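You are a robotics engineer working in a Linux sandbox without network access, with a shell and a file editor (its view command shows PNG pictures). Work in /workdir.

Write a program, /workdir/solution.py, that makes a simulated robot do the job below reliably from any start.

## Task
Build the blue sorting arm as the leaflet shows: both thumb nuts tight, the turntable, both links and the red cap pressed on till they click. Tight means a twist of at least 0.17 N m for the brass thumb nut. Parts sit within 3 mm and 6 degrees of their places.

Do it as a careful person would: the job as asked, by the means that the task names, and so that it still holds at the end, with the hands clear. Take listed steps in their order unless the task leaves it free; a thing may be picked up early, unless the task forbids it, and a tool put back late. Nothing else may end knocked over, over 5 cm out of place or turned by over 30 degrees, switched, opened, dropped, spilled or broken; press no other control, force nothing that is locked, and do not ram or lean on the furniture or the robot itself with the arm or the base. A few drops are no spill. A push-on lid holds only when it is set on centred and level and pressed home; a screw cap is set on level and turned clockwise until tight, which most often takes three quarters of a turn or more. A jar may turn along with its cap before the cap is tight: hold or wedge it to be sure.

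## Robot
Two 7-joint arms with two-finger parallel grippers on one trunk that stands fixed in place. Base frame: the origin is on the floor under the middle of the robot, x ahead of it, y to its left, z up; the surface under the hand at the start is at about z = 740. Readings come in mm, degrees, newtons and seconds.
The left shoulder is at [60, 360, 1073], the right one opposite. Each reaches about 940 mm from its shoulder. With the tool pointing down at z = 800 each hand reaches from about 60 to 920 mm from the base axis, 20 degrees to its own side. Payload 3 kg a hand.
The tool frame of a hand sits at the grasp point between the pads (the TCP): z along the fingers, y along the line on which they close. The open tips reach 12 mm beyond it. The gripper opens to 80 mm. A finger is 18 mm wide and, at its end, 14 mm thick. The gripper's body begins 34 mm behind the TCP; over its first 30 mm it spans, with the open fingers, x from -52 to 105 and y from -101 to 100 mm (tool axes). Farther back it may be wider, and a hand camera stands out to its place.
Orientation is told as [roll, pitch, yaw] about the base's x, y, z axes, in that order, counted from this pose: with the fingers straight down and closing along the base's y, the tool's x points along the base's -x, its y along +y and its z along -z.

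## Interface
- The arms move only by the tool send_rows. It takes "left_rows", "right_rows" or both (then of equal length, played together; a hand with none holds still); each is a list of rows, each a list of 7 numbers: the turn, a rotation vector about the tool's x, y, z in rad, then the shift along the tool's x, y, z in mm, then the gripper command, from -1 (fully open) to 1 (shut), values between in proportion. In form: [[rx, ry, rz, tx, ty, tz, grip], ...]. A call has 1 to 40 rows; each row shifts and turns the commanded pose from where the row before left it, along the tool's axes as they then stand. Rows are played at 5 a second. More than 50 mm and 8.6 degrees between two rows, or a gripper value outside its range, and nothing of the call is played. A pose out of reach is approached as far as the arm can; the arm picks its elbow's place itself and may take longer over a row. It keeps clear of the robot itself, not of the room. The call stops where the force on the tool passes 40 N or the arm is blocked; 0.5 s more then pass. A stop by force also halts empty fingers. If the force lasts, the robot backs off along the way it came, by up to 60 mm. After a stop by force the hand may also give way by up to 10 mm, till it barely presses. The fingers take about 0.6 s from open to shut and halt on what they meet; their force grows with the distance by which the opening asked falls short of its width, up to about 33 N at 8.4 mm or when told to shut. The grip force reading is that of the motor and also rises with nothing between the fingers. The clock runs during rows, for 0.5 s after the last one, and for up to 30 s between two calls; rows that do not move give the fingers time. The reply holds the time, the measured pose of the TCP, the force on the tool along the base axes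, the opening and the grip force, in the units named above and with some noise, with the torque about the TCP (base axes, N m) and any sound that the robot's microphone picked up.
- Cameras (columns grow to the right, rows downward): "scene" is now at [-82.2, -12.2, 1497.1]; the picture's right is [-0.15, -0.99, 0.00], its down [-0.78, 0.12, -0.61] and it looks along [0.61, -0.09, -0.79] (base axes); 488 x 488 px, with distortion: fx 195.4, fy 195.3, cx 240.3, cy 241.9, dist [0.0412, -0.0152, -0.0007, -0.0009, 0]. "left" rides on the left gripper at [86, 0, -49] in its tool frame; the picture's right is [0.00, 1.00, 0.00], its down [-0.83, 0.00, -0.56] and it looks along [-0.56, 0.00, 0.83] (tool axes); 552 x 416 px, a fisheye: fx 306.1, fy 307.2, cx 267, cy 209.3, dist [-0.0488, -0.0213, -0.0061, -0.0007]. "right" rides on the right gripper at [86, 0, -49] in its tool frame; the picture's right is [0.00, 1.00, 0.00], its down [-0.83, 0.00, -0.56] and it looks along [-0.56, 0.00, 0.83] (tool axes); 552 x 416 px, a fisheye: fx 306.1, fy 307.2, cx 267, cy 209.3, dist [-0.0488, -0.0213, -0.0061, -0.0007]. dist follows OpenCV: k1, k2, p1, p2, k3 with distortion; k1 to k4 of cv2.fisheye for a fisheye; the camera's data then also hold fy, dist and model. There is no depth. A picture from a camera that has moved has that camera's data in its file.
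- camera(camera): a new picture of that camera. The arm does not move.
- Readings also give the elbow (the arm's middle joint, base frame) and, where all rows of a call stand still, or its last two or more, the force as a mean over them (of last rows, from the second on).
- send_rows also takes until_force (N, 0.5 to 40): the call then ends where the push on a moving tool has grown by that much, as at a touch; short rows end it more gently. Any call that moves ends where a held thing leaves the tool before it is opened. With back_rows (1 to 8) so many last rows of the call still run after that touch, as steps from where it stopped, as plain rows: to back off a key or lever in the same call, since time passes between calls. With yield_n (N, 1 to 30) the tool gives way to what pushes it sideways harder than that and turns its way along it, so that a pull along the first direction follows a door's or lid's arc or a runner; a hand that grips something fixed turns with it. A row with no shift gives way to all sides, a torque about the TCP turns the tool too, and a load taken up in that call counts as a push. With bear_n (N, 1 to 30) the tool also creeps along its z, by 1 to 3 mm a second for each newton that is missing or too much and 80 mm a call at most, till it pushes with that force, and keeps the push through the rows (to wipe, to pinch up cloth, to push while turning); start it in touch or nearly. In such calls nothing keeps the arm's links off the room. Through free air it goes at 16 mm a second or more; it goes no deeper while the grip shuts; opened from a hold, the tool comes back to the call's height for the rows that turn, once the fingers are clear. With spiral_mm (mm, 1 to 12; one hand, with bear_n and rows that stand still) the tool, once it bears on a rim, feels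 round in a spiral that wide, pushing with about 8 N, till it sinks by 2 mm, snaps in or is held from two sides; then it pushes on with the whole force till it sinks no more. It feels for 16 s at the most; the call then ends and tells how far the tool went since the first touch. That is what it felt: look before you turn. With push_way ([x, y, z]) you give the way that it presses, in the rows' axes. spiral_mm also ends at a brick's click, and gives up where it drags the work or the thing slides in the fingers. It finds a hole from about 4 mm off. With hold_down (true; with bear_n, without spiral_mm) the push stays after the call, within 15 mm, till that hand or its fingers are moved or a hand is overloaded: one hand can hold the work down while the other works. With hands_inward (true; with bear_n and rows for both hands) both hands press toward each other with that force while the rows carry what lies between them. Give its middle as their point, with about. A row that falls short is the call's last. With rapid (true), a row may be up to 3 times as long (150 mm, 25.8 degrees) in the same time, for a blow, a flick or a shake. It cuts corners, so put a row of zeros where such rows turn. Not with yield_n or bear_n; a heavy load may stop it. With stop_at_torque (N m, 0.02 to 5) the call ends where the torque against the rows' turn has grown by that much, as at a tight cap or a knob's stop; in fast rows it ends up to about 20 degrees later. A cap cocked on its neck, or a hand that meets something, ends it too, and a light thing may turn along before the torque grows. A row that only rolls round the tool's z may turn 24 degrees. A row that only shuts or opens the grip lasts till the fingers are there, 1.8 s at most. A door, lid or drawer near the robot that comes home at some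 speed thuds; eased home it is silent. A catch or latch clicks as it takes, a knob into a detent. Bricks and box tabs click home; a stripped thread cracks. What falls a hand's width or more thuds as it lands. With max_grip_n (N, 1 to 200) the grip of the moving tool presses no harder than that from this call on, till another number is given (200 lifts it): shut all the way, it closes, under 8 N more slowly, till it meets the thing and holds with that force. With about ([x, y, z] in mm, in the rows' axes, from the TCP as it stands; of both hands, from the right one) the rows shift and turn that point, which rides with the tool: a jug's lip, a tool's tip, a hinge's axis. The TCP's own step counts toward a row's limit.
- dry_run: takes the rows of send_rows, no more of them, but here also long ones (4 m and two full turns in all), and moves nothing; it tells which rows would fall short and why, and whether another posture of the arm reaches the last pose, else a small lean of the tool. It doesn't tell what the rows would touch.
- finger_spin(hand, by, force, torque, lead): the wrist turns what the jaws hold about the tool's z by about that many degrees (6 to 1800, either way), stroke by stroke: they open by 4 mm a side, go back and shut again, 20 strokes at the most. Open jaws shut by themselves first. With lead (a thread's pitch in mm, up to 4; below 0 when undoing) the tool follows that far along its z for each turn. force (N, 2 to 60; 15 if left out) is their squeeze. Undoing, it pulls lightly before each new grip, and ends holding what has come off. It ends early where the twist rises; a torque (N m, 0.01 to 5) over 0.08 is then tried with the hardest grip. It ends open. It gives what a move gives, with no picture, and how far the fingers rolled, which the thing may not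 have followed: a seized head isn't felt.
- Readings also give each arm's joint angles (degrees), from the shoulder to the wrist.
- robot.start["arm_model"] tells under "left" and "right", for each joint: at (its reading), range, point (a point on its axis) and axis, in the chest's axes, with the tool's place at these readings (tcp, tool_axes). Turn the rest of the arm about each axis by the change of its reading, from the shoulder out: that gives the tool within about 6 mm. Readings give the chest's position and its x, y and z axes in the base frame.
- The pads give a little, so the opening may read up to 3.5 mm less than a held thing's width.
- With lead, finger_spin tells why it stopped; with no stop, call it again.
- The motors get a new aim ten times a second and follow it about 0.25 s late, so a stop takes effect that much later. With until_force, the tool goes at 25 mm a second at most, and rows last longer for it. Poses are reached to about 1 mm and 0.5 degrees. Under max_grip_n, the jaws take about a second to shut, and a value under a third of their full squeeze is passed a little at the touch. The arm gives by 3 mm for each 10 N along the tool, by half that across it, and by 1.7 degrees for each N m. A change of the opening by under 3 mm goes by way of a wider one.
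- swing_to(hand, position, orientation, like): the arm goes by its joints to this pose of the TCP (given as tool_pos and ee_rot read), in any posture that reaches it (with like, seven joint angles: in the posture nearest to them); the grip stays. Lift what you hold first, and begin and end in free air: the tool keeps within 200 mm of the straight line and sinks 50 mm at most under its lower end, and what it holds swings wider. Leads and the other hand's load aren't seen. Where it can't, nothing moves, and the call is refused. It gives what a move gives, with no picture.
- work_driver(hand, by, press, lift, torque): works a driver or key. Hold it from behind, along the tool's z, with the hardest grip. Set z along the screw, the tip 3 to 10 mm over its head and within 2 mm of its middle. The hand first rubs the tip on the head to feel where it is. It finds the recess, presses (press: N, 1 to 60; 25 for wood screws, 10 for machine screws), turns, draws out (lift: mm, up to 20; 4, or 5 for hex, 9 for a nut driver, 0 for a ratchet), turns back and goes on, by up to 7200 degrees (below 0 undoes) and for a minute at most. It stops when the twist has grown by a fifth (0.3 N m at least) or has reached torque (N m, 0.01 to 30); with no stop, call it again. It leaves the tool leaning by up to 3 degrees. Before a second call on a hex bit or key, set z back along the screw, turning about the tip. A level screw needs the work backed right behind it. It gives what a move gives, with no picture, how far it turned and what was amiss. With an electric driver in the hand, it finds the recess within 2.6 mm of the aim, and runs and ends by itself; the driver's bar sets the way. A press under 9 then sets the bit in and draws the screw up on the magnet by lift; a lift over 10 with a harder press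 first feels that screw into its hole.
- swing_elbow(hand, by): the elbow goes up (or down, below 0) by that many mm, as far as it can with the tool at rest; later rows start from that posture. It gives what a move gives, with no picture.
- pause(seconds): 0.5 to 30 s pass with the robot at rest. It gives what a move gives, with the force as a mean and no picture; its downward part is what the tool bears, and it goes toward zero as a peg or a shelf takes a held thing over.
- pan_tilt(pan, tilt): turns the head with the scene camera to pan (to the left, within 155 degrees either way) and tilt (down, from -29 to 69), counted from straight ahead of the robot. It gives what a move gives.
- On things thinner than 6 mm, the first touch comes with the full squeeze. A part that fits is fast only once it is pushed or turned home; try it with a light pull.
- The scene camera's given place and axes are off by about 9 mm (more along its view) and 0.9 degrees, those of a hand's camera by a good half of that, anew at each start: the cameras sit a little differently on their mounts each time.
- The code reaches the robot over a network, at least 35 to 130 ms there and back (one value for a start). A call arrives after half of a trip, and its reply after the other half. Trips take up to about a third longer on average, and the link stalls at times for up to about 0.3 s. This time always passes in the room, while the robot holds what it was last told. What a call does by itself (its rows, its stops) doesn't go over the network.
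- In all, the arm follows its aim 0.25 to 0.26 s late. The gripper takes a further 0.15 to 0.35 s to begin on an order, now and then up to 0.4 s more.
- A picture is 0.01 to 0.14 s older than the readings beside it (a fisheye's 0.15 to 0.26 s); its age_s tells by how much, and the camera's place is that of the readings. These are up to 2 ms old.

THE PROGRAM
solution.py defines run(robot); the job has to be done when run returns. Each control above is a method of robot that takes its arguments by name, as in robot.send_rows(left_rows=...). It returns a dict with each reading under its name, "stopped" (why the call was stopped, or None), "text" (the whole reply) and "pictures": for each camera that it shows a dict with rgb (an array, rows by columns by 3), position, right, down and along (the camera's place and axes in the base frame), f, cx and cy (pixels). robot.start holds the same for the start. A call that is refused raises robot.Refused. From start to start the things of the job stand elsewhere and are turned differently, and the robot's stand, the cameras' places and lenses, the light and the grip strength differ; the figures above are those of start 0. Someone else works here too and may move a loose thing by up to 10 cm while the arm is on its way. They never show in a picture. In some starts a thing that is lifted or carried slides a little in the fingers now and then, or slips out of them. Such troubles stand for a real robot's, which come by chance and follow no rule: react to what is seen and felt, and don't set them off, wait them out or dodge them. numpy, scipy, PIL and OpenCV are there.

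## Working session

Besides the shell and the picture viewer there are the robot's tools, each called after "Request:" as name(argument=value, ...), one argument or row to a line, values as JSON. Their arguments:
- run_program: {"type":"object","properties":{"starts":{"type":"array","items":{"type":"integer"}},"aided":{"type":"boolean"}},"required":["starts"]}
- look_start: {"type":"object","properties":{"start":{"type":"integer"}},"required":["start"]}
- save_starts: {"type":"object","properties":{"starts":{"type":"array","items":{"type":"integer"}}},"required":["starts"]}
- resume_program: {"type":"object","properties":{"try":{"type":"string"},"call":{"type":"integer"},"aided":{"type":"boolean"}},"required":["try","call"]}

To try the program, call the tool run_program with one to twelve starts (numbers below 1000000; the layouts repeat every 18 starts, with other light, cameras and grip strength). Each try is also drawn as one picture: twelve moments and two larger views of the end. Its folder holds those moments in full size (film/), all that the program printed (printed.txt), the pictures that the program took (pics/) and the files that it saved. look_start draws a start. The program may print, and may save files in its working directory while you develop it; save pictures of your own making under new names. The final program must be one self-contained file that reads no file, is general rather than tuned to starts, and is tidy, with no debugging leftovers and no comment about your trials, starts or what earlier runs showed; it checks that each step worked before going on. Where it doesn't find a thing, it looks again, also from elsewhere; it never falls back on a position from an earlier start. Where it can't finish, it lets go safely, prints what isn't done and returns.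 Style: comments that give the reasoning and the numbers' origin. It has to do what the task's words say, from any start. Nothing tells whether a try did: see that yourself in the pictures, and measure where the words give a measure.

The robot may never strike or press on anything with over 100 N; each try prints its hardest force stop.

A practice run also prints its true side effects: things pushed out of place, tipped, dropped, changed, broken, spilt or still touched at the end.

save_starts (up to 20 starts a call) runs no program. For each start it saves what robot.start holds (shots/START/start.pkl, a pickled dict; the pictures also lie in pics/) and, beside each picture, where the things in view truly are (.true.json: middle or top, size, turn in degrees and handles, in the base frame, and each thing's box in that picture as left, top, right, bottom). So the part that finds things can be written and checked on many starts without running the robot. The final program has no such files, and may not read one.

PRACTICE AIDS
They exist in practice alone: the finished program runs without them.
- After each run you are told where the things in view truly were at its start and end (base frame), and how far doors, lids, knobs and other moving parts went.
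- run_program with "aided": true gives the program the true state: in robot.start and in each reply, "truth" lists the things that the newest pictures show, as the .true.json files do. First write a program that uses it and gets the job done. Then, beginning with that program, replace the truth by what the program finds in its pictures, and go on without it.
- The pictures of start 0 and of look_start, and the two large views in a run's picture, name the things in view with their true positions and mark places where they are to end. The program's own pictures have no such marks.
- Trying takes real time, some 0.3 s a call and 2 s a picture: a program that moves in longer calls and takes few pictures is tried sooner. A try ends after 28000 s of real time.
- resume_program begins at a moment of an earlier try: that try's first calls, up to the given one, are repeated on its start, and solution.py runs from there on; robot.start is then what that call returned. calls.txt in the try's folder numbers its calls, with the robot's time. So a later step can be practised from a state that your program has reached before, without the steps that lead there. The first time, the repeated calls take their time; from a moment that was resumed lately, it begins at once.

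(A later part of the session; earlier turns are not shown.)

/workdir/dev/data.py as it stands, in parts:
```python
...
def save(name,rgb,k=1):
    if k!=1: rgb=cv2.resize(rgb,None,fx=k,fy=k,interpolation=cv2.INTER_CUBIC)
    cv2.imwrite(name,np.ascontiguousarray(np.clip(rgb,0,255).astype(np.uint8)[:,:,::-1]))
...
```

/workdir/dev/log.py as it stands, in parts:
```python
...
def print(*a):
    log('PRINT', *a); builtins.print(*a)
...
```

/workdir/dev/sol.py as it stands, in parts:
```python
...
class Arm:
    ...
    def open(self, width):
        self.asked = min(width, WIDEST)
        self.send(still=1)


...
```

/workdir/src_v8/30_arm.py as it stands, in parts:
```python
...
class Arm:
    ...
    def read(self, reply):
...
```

Request:
run_program(
  starts=[93,97,104,108],
)

```text
start 93: the program ran to its end; ended at 1339 s after 670 calls; force stops 0; side effects: none; picture: runs/039_start93/film.png
truly, at the start (base frame, mm): large servo middle [559.0, -119.0, 773.0], turned 139.0 degrees; white clamp plate middle [415.0, 240.0, 759.0], turned -90.0 degrees; blue side plate middle [630.0, 305.0, 778.0], turned -90.0 degrees; small servo middle [550.0, 298.0, 763.0], turned -180.0 degrees; blue side plate middle [630.0, 250.0, 778.0], turned -90.0 degrees; small servo middle [550.0, 217.0, 763.0], turned 0.0 degrees; blue bridge middle [406.0, -244.0, 757.0], turned -179.0 degrees; round electromagnet middle [332.0, -293.0, 772.0], turned -52.0 degrees; wooden magnet head middle [333.0, 107.0, 753.0], turned -1.0 degrees; blue forearm middle [601.0, -230.0, 786.0], turned -90.0 degrees; brass thumb nut middle [410.0, 8.0, 756.0], turned 164.0 degrees; brass thumb nut middle [547.0, 157.0, 756.0], turned 172.0 degrees; blue turntable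 middle [419.0, -157.0, 759.0], turned 91.0 degrees; blue forked link middle [645.0, 190.0, 791.0], turned -180.0 degrees; blue forked link middle [645.0, 140.0, 791.0], turned 0.0 degrees; red end cap middle [339.0, -37.0, 747.0], turned -168.0 degrees
truly, at the end (base frame, mm): large servo middle [579.0, 6.0, 781.0], turned -89.0 degrees; white clamp plate middle [569.0, 6.0, 796.0], turned -90.0 degrees; blue side plate middle [568.0, 38.0, 834.0], turned -89.0 degrees; small servo middle [568.0, 41.0, 837.0], turned -179.0 degrees; blue side plate middle [570.0, -26.0, 834.0], turned -89.0 degrees; small servo middle [570.0, -29.0, 837.0], turned 1.0 degrees; blue bridge middle [569.0, 6.0, 861.0], turned -89.0 degrees; round electromagnet middle [458.0, 5.0, 840.0], turned -29.0 degrees; wooden magnet head middle [459.0, 5.0, 843.0], turned 1.0 degrees; blue forearm middle [510.0, 5.0, 887.0], turned -90.0 degrees; brass thumb nut middle [569.0, -50.0, 805.0], turned 103.0 degrees; brass thumb nut middle [569.0, 62.0, 805.0], turned 102.0 degrees; blue turntable middle [569.0, 5.0, 809.0], turned 92.0 degrees; blue forked link middle [568.0, 58.0, 877.0], turned -179.0 degrees; blue forked link middle [570.0, -46.0, 878.0], turned 1.0 degrees; red end cap middle [458.0, 5.0, 871.0], turned 50.0 degrees
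The sorting arm is built.

start 97: the program ran to its end; ended at 1414 s after 769 calls; force stops 0; side effects: none; picture: runs/039_start97/film.png
truly, at the start (base frame, mm): large servo middle [454.0, 436.0, 750.0], turned 32.0 degrees; white clamp plate middle [365.0, 290.0, 759.0], turned -90.0 degrees; blue side plate middle [580.0, 355.0, 778.0], turned -90.0 degrees; small servo middle [500.0, 348.0, 763.0], turned 180.0 degrees; blue side plate middle [580.0, 300.0, 778.0], turned -90.0 degrees; small servo middle [500.0, 267.0, 763.0], turned 0.0 degrees; blue bridge middle [394.0, -258.0, 757.0], turned -96.0 degrees; round electromagnet middle [646.0, -110.0, 780.0], turned 135.0 degrees; wooden magnet head middle [326.0, 165.0, 764.0], turned -76.0 degrees; blue forearm middle [551.0, -180.0, 786.0], turned -90.0 degrees; brass thumb nut middle [309.0, 315.0, 749.0], turned -6.0 degrees; brass thumb nut middle [307.0, 101.0, 752.0], turned -88.0 degrees; blue turntable middle [324.0, -164.0, 759.0], turned -175.0 degrees; blue forked link middle [595.0, 240.0, 791.0], turned 180.0 degrees; blue forked link middle [595.0, 190.0, 791.0], turned 0.0 degrees; red end cap middle [307.0, -246.0, 747.0], turned 61.0 degrees
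truly, at the end (base frame, mm): large servo middle [529.0, 55.0, 781.0], turned -90.0 degrees; white clamp plate middle [518.0, 55.0, 796.0], turned -90.0 degrees; blue side plate middle [518.0, 87.0, 834.0], turned -89.0 degrees; small servo middle [518.0, 90.0, 837.0], turned -180.0 degrees; blue side plate middle [519.0, 23.0, 834.0], turned -89.0 degrees; small servo middle [519.0, 20.0, 837.0], turned 1.0 degrees; blue bridge middle [519.0, 55.0, 861.0], turned -89.0 degrees; round electromagnet middle [408.0, 54.0, 840.0], turned -162.0 degrees; wooden magnet head middle [409.0, 54.0, 843.0], turned -91.0 degrees; blue forearm middle [460.0, 55.0, 887.0], turned -89.0 degrees; brass thumb nut middle [519.0, -1.0, 805.0], turned -80.0 degrees; brass thumb nut middle [519.0, 111.0, 805.0], turned 144.0 degrees; blue turntable middle [519.0, 55.0, 809.0], turned -89.0 degrees; blue forked link middle [518.0, 107.0, 877.0], turned -180.0 degrees; blue forked link middle [520.0, 3.0, 877.0], turned 1.0 degrees; red end cap middle [408.0, 54.0, 871.0], turned 65.0 degrees
The sorting arm is built.

start 104: the program ran to its end; ended at 1428 s after 774 calls; force stops 0; side effects: none; picture: runs/039_start104/film.png
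truly, at the start (base frame, mm): large servo middle [488.0, 227.0, 764.0], turned 174.0 degrees; white clamp plate middle [565.0, 190.0, 759.0], turned -90.0 degrees; blue side plate middle [780.0, 255.0, 778.0], turned -90.0 degrees; small servo middle [700.0, 248.0, 763.0], turned -180.0 degrees; blue side plate middle [780.0, 200.0, 778.0], turned -90.0 degrees; small servo middle [700.0, 168.0, 763.0], turned 0.0 degrees; blue bridge middle [624.0, -369.0, 757.0], turned 18.0 degrees; round electromagnet middle [599.0, 75.0, 780.0], turned -63.0 degrees; wooden magnet head middle [495.0, -350.0, 755.0], turned 33.0 degrees; blue forearm middle [768.0, -380.0, 761.0], turned -97.0 degrees; brass thumb nut middle [878.0, 201.0, 747.0], turned -125.0 degrees; brass thumb nut middle [496.0, 165.0, 747.0], turned 160.0 degrees; blue turntable middle [526.0, -146.0, 759.0], turned 125.0 degrees; blue forked link middle [795.0, 140.0, 791.0], turned -180.0 degrees; blue forked link middle [795.0, 90.0, 791.0], turned 0.0 degrees; red end cap middle [639.0, -264.0, 756.0], turned -93.0 degrees
truly, at the end (base frame, mm): large servo middle [730.0, -46.0, 781.0], turned -90.0 degrees; white clamp plate middle [720.0, -46.0, 797.0], turned -91.0 degrees; blue side plate middle [720.0, -15.0, 835.0], turned -90.0 degrees; small servo middle [720.0, -13.0, 839.0], turned -180.0 degrees; blue side plate middle [721.0, -80.0, 834.0], turned -90.0 degrees; small servo middle [721.0, -83.0, 837.0], turned 0.0 degrees; blue bridge middle [720.0, -48.0, 862.0], turned 90.0 degrees; round electromagnet middle [610.0, -44.0, 840.0], turned -84.0 degrees; wooden magnet head middle [610.0, -45.0, 843.0], turned 90.0 degrees; blue forearm middle [661.0, -45.0, 887.0], turned -90.0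 degrees; brass thumb nut middle [720.0, -101.0, 805.0], turned -27.0 degrees; brass thumb nut middle [720.0, 11.0, 808.0], turned 142.0 degrees; blue turntable middle [720.0, -47.0, 810.0], turned 90.0 degrees; blue forked link middle [720.0, 4.0, 879.0], turned -180.0 degrees; blue forked link middle [721.0, -101.0, 877.0], turned 0.0 degrees; red end cap middle [610.0, -44.0, 871.0], turned -144.0 degrees
turntable: the turntable is not where it was
The sorting arm is built.

start 108: the program ran to its end; ended at 1545 s after 765 calls; force stops 0; side effects: none; picture: runs/039_start108/film.png
truly, at the start (base frame, mm): large servo middle [349.0, -84.0, 764.0], turned -28.0 degrees; white clamp plate middle [415.0, 140.0, 759.0], turned -90.0 degrees; blue side plate middle [630.0, 205.0, 778.0], turned -90.0 degrees; small servo middle [550.0, 198.0, 763.0], turned -180.0 degrees; blue side plate middle [630.0, 150.0, 778.0], turned -90.0 degrees; small servo middle [550.0, 117.0, 763.0], turned 0.0 degrees; blue bridge middle [400.0, -414.0, 757.0], turned 109.0 degrees; round electromagnet middle [609.0, -260.0, 780.0], turned -106.0 degrees; wooden magnet head middle [504.0, -244.0, 764.0], turned -39.0 degrees; blue forearm middle [521.0, -361.0, 761.0], turned 87.0 degrees; brass thumb nut middle [548.0, 287.0, 747.0], turned 15.0 degrees; brass thumb nut middle [410.0, -122.0, 756.0], turned 180.0 degrees; blue turntable middle [390.0, -296.0, 759.0], turned -8.0 degrees; blue forked link middle [645.0, 90.0, 791.0], turned 180.0 degrees; blue forked link middle [645.0, 40.0, 791.0], turned 0.0 degrees; red end cap middle [664.0, -156.0, 756.0], turned 36.0 degrees
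truly, at the end (base frame, mm): large servo middle [580.0, -96.0, 781.0], turned -90.0 degrees; white clamp plate middle [570.0, -95.0, 796.0], turned -90.0 degrees; blue side plate middle [569.0, -64.0, 834.0], turned -89.0 degrees; small servo middle [569.0, -61.0, 837.0], turned -179.0 degrees; blue side plate middle [570.0, -128.0, 834.0], turned -89.0 degrees; small servo middle [570.0, -131.0, 837.0], turned 1.0 degrees; blue bridge middle [570.0, -96.0, 861.0], turned 91.0 degrees; round electromagnet middle [459.0, -95.0, 840.0], turned -63.0 degrees; wooden magnet head middle [459.0, -95.0, 843.0], turned -2.0 degrees; blue forearm middle [511.0, -94.0, 887.0], turned -89.0 degrees; brass thumb nut middle [569.0, -152.0, 805.0], turned -48.0 degrees; brass thumb nut middle [570.0, -40.0, 805.0], turned -113.0 degrees; blue turntable middle [570.0, -96.0, 809.0], turned 91.0 degrees; blue forked link middle [569.0, -44.0, 877.0], turned -179.0 degrees; blue forked link middle [570.0, -148.0, 877.0], turned 1.0 degrees; red end cap middle [459.0, -95.0, 871.0], turned -113.0 degrees
wooden head: the wooden head is not where it was
The sorting arm is built.
```

```bash
cd /workdir; ls -la --time-style=full-iso runs/039_start*/printed.txt runs/039_start104 | head -30; grep -n -iE "finger_spin|spin" runs/039_start104/calls.txt | head -20; grep -n -iE "finger_spin" runs/039_start93/calls.txt | head; ls runs/039_start104/pics | wc -l
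```

```text
-rw-r--r-- 1 agent agent   71 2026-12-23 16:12:10.114633146 +0000 runs/039_start104/printed.txt
-rw-r--r-- 1 agent agent   75 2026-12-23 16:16:40.504863806 +0000 runs/039_start108/printed.txt
-rw-r--r-- 1 agent agent   26 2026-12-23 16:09:54.380996012 +0000 runs/039_start93/printed.txt
-rw-r--r-- 1 agent agent   26 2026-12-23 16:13:20.795959882 +0000 runs/039_start97/printed.txt

runs/039_start104:
total 1204
drwxr-xr-x   4 agent agent    4096 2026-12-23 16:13:03.576854657 +0000 .
drwxr-xr-x 136 agent agent    4096 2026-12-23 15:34:35.560757309 +0000 ..
-rw-r--r--   1 agent agent   16482 1970-01-01 00:00:00.000000000 +0000 calls.txt
drwxr-xr-x   2 agent agent    4096 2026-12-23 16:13:03.512854654 +0000 film
-rw-r--r--   1 agent agent 1042687 1970-01-01 00:00:00.000000000 +0000 film.png
drwxr-xr-x   2 agent agent   12288 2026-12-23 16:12:05.163352535 +0000 pics
-rw-r--r--   1 agent agent      71 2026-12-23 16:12:10.114633146 +0000 printed.txt
-rw-r--r--   1 agent agent  137993 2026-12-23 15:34:32.219950746 +0000 solution.py
182:182 359.4 s finger_spin
183:183 425.1 s finger_spin
184:184 451.7 s finger_spin
243:243 602.0 s finger_spin
167:167 318.4 s finger_spin
168:168 381.5 s finger_spin
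169:169 417.2 s finger_spin
218:218 555.1 s finger_spin
219:219 618.0 s finger_spin
220:220 652.2 s finger_spin
260
```

View /workdir/runs/039_start104/film.png

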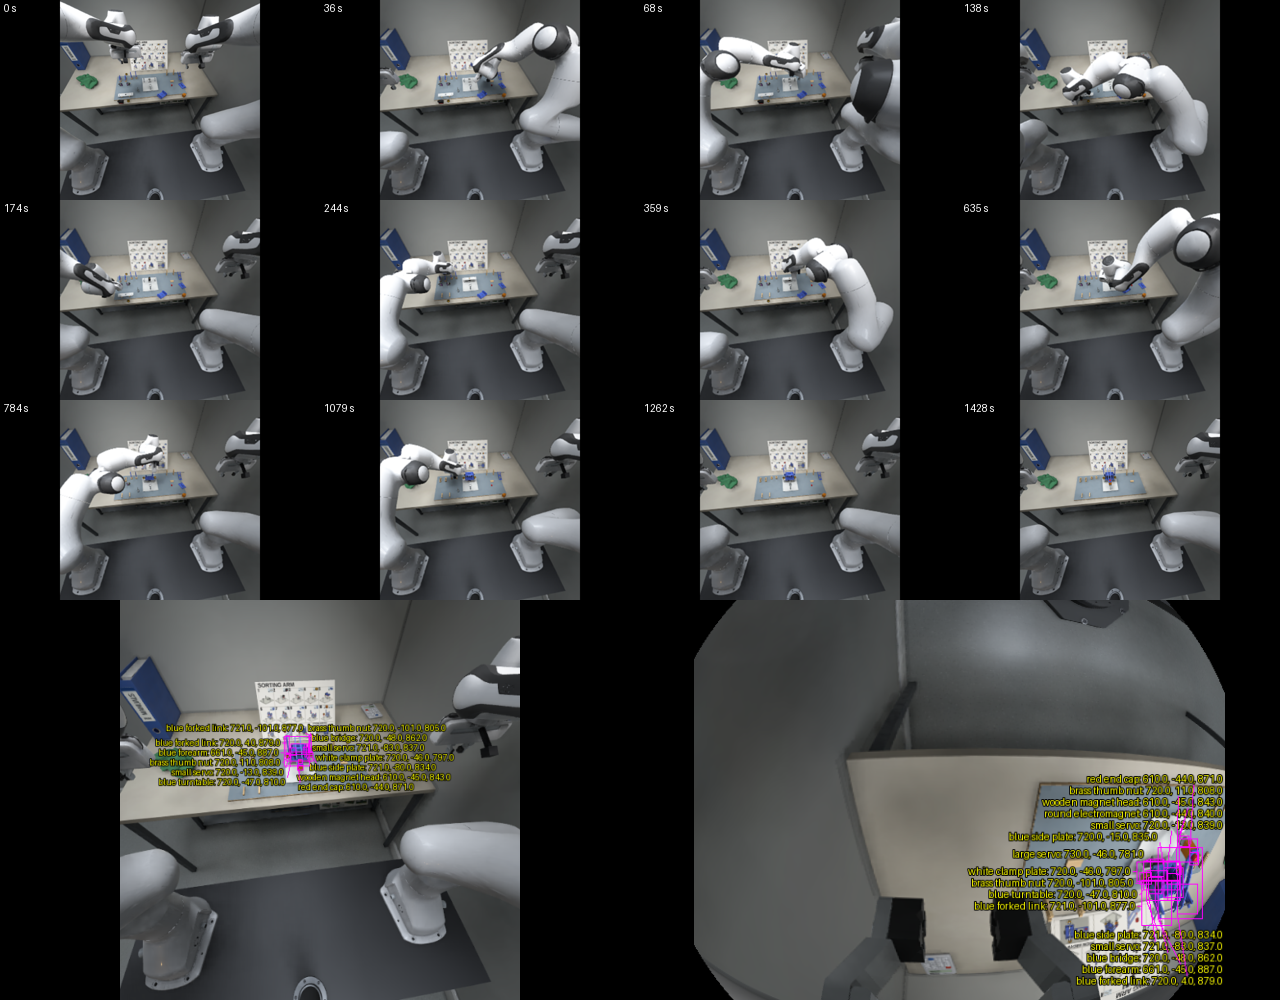

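```bash
cd /workdir; ls runs/037_start72 | head; cat dev/log.py | head -50; for d in runs/037_start7[2-4] runs/037_start8[128]; do grep -h -i "finger_spin" $d/log*.txt 2>/dev/null | cut -c1-420 | head -7; done; sed -n '150,260p' runs/039_start104/calls.txt | grep -n camera | tr '\n' ';'; ls runs/039_start104/pics | grep png | sed -n 28,60p | tr '\n' ' '
```

```text
calls.txt
film
film.png
log.txt
pics
printed.txt
shots.pkl
solution.py
# ---- dev tail: logging and saving of views
import pickle, time, os, traceback, builtins
LOG = open('log.txt', 'w')
CLOCK = [0.0]; TRUTH = [None]
np.set_printoptions(suppress=True, linewidth=200, precision=1)
def log(*a):
    builtins.print(f'[{CLOCK[0]:6.1f}]', *a, file=LOG, flush=True)
def print(*a):
    log('PRINT', *a); builtins.print(*a)
def p6(T):
    return None if T is None else np.r_[T[:3, 3], Rotation.from_matrix(T[:3, :3]).as_euler('xyz', degrees=True)].round(1)
def d6(T):
    return untwist(T) * np.repeat([1, 180 / math.pi], 3)
SHOTS = []
class Tap:
    def __init__(s, r): s.r = r; s.start = r.start; s.Refused = r.Refused; s.last = None; s.n = 0
    def __getattr__(s, k):
        f = getattr(s.r, k)
        def g(**kw):
            s.n += 1
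            out = f(**kw)
            if k == 'camera': s.last = out
            CLOCK[0] = out.get('clock', CLOCK[0])
            if out.get('truth'): TRUTH[0] = out['truth']
            side = kw.get('hand') or ('left' if 'left_rows' in kw else 'right')
            opts = {a: b for a, b in kw.items() if a in ('until_force', 'bear_n', 'spiral_mm', 'yield_n', 'by')}
            if k != 'dry_run' and k != 'camera' and (out.get('stopped') or out.get('heard') or 'bear_n' in opts or 'by' in opts):
                log(f'      #{s.n}', opts, np.array(out[side + '_tool_pos']), 'F', np.array(out[side + '_force']), 'o', out[side + '_opening'],
                    str(out.get('stopped') or '').replace('the force on the tool changed by as much as was asked', 'touch')[:70].split(';')[0], 'HEARD ' + str(out['heard']) if out.get('heard') else '',
                    out.get('fingers rolled', ''))
            if k == 'dry_run' and 'every row' not in out['text']: log('      dry', out['text'][:150])
            return out
        return g
WORDS = {'large servo': 'large servo', 'clamp plate': 'clamp', 'thumb nut': 'nut', 'turntable': 'turntable', 'side plate': 'side', 'small servo': 'small', 'bridge': 'bridge', 'link': 'link', 'electromagnet': 'electro', 'wooden head': 'head', 'forearm': 'forearm', 'red cap': 'cap'}
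def true(part, pose=None):
    pose = part.pose if pose is None else pose
    ts = [t for t in TRUTH[0] or [] if WORDS[part.kind.name] in t['name']]
    if not ts or pose is None: return ''
    m = apply(pose, part.shape.middle); t = min(ts, key=lambda t: norm(m - t['centre']))
    return f"err {m - t['centre']} tilt {angle(pose[:3, 2], Z):.0f}/{t['tilt']} yaw {bearing(pose[:3, 0]):.0f}/{t['yaw'] + 90:.0f}"
def wrap(cls, name, before=None, after=None):
    f = getattr(cls, name)
    def g(self, *a, **k):
        if before: before(self, *a, **k)
        out = f(self, *a, **k)
        if after: after(out, self, *a, **k)
        return out
    setattr(cls, name, g)
def shot(v, self, arm):
    r = arm.robot.last; v.number = len(SHOTS)
8:157 256.5 s camera;18:167 269.7 s camera;21:170 271.9 s camera;28:177 284.3 s camera;39:188 455.9 s camera;42:191 459.6 s camera;47:196 467.0 s camera;52:201 471.1 s camera;57:206 476.8 s camera;68:217 494.2 s camera;80:229 509.5 s camera;85:234 513.8 s camera;88:237 516.4 s camera;98:247 606.7 s camera;101:250 610.0 s camera;108:257 620.4 s camera;111:260 622.5 s camera;156_left.png 161_left.png 164_left.png 171_left.png 184_left.png 194_left.png 198_left.png 206_right.png 220_right.png 223_right.png 228_left.png 233_left.png 239_left.png 250_left.png 263_left.png 268_left.png 271_left.png 282_left.png 285_left.png 292_right.png 295_right.png 298_right.png 304_right.png 307_right.png 310_right.png 315_right.png 321_right.png 324_right.png 329_right.png 332_right.png 343_right.png 357_right.png 360_right.png 
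```

```bash
cd /workdir; for d in runs/037_start* runs/038_start*; do echo -n "$d: "; grep -h "'by'" $d/log.txt | grep -i "torque" | sed -E "s/.*'by': (np.float64\()?([0-9]+).*\} \[ *[-0-9.]+ +[-0-9.]+ +([0-9.]+) *\].*/z \3/" | tr '\n' ' '; echo; done; grep -h "'by'" runs/037_start72/log.txt | cut -c1-250; python3 - <<'E'
from PIL import Image
import glob
fs=['310_right','315_right','321_right','324_right','292_right','295_right']
im=Image.new('RGB',(552*3,416*2))
for i,f in enumerate(fs): im.paste(Image.open(f'runs/039_start104/pics/{f}.png'),(552*(i%3),416*(i//3)))
im.save('dev/v104.png')
E
```

```text
runs/037_start72: z 814.3 z 812.6 
runs/037_start73: z 813.7 z 812.5 
runs/037_start74: z 813.6 z 812.1 
runs/037_start75: z 815.6 z 813. 
runs/037_start76: z 813.8 z 813.9 
runs/037_start77: z 813.3 z 812.7 
runs/037_start78: z 813.3 z 810.9 
runs/037_start79: z 813.1 z 814. 
runs/037_start81: z 812.7 z 810.8 
runs/037_start82: z 812.7 z 813.5 
runs/037_start86: z 813.3 z 812.7 
runs/037_start88: z 811.7 z 813.8 
runs/038_start19: z 814.8 z 810.5 
runs/038_start20: 
runs/038_start22: z 812.3 z 812.7 
runs/038_start23: z 814.5 z 811.3 
runs/038_start26: z 810.8 z 813.1 
runs/038_start29: z 811.5 z 812.7 
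runs/038_start30: z 812.5 z 813.8 
runs/038_start33: z 812.7 z 814.6 
runs/038_start35: z 813.2 z 812.8 
runs/038_start75: z 812.5 z 811.7 
runs/038_start79: z 813.2 z 811.4 
runs/038_start86: z 813. z 813.1 
[ 322.0]       #166 {'by': 1080} [569.2 -37.7 816.5] F [ 0.1 -0.4  0.3] o 37.7   1070.0
[ 383.3]       #167 {'by': 1080} [569.4 -38.2 814.9] F [ 0.4  0.3 -0.5] o 35.5   900.0
[ 416.8]       #168 {'by': 1080} [569.2 -37.9 814.3] F [-0.6  0.1 -0.2] o 35.5 the twist at the wrist rose to the torque asked for  184.0
[ 565.6]       #227 {'by': 1080} [ 569.9 -149.9  814.2] F [0.5 0.8 0.4] o 37.9   1080.0
[ 627.0]       #228 {'by': 1080} [ 569.3 -150.4  813.1] F [ 0.1 -0.1 -0.2] o 35.8   900.0
[ 662.0]       #229 {'by': np.float64(1008.0000000000246)} [ 569.5 -150.1  812.6] F [-0.1  0.4  1.1] o 35.8 the twist at the wrist rose to the torque asked for  223.0
```

View /workdir/dev/v104.png

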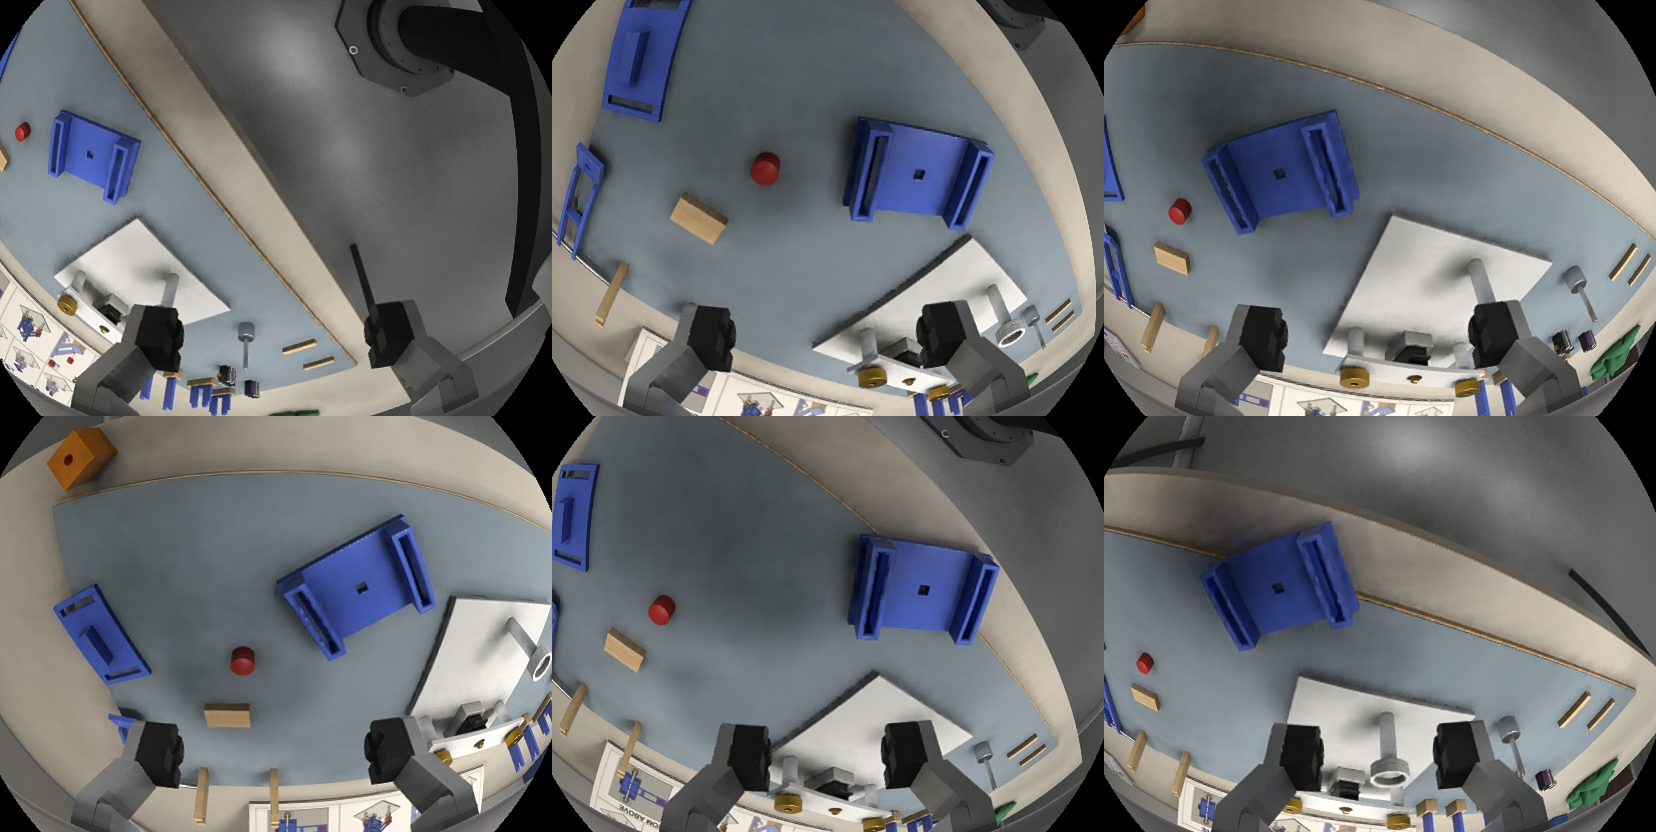

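```bash
cd /workdir; python3 - <<'E'
from PIL import Image
import glob,re
for d in sorted(glob.glob('runs/03[78]_start*')):
    tot=0;out=[]
    try: L=open(d+'/log.txt').read().split('\n')
    except: continue
    for l in L:
        if "'by'" in l:
            tot+=float(l.split()[-1])
            if 'twist' in l or 'torque' in l: out.append(round(tot/360,1)); tot=0
    print(d[5:],out,tot,end=' | ')
fs=['161_left','164_left','220_right','223_right','282_left','285_left']
im=Image.new('RGB',(552*3,416*2))
for i,f in enumerate(fs): im.paste(Image.open(f'runs/039_start104/pics/{f}.png'),(552*(i%3),416*(i//3)))
im.save('dev/v104.png')
E
sed -n '/    def read/,/    def near/p' src/30_arm.py | head -60
```

```text
037_start72 [6.0, 6.1] 0 | 037_start73 [6.1, 6.1] 0 | 037_start74 [6.1, 6.0] 0 | 037_start75 [6.0, 6.0] 0 | 037_start76 [6.1, 6.0] 0 | 037_start77 [6.0, 6.0] 0 | 037_start78 [6.0, 6.1] 0 | 037_start79 [6.0, 6.0] 0 | 037_start81 [6.1, 6.0] 0 | 037_start82 [6.0, 6.1] 0 | 037_start86 [5.9, 6.1] 0 | 037_start88 [6.1, 6.1] 0 | 038_start19 [6.1, 6.0] 0 | 038_start20 [] 0 | 038_start22 [6.0, 6.1] 0 | 038_start23 [6.0, 6.0] 0 | 038_start26 [6.1, 6.0] 0 | 038_start29 [6.0, 6.1] 0 | 038_start30 [6.1, 6.0] 0 | 038_start33 [6.1, 6.2] 0 | 038_start35 [6.1, 6.0] 0 | 038_start75 [6.1, 6.0] 0 | 038_start79 [6.1, 6.1] 0 | 038_start86 [6.1, 6.0] 0 |     def read(self, reply):
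        def value(name):
            return np.array(reply[f'{self.side}_{name}'], float)

        self.pose = frame(Rotation.from_euler('xyz', value('ee_rot'), degrees=True).as_matrix(),
                          value('tool_pos')) @ POINTING_DOWN
        self.joints = np.radians(value('joint angles'))
        self.force = value('mean force' if f'{self.side}_mean force' in reply else 'force')
        self.torque, self.opening = value('ft_torque'), float(value('opening'))
        self.stopped = reply.get('stopped') or ''
        self.clicked |= any(word in str(reply.get('heard')) for word in ('snap', 'click'))

    def hand(self, own):
        """The gripper as it blocks the view of its own camera, or of the other."""
        return Thing(hand_shape(round(self.opening), own), self.pose)

    def rows(self, poses):
        grip = float(np.clip(1 - 2 * self.asked / WIDEST, -1, 1))
        steps = [untwist(inv(a) @ b).tolist() for a, b in zip([self.aim, *poses], poses)]
        return {self.side + '_rows': [[*step[3:], *step[:3], grip] for step in steps]}

    def near(self, pose, distance, turn):
```

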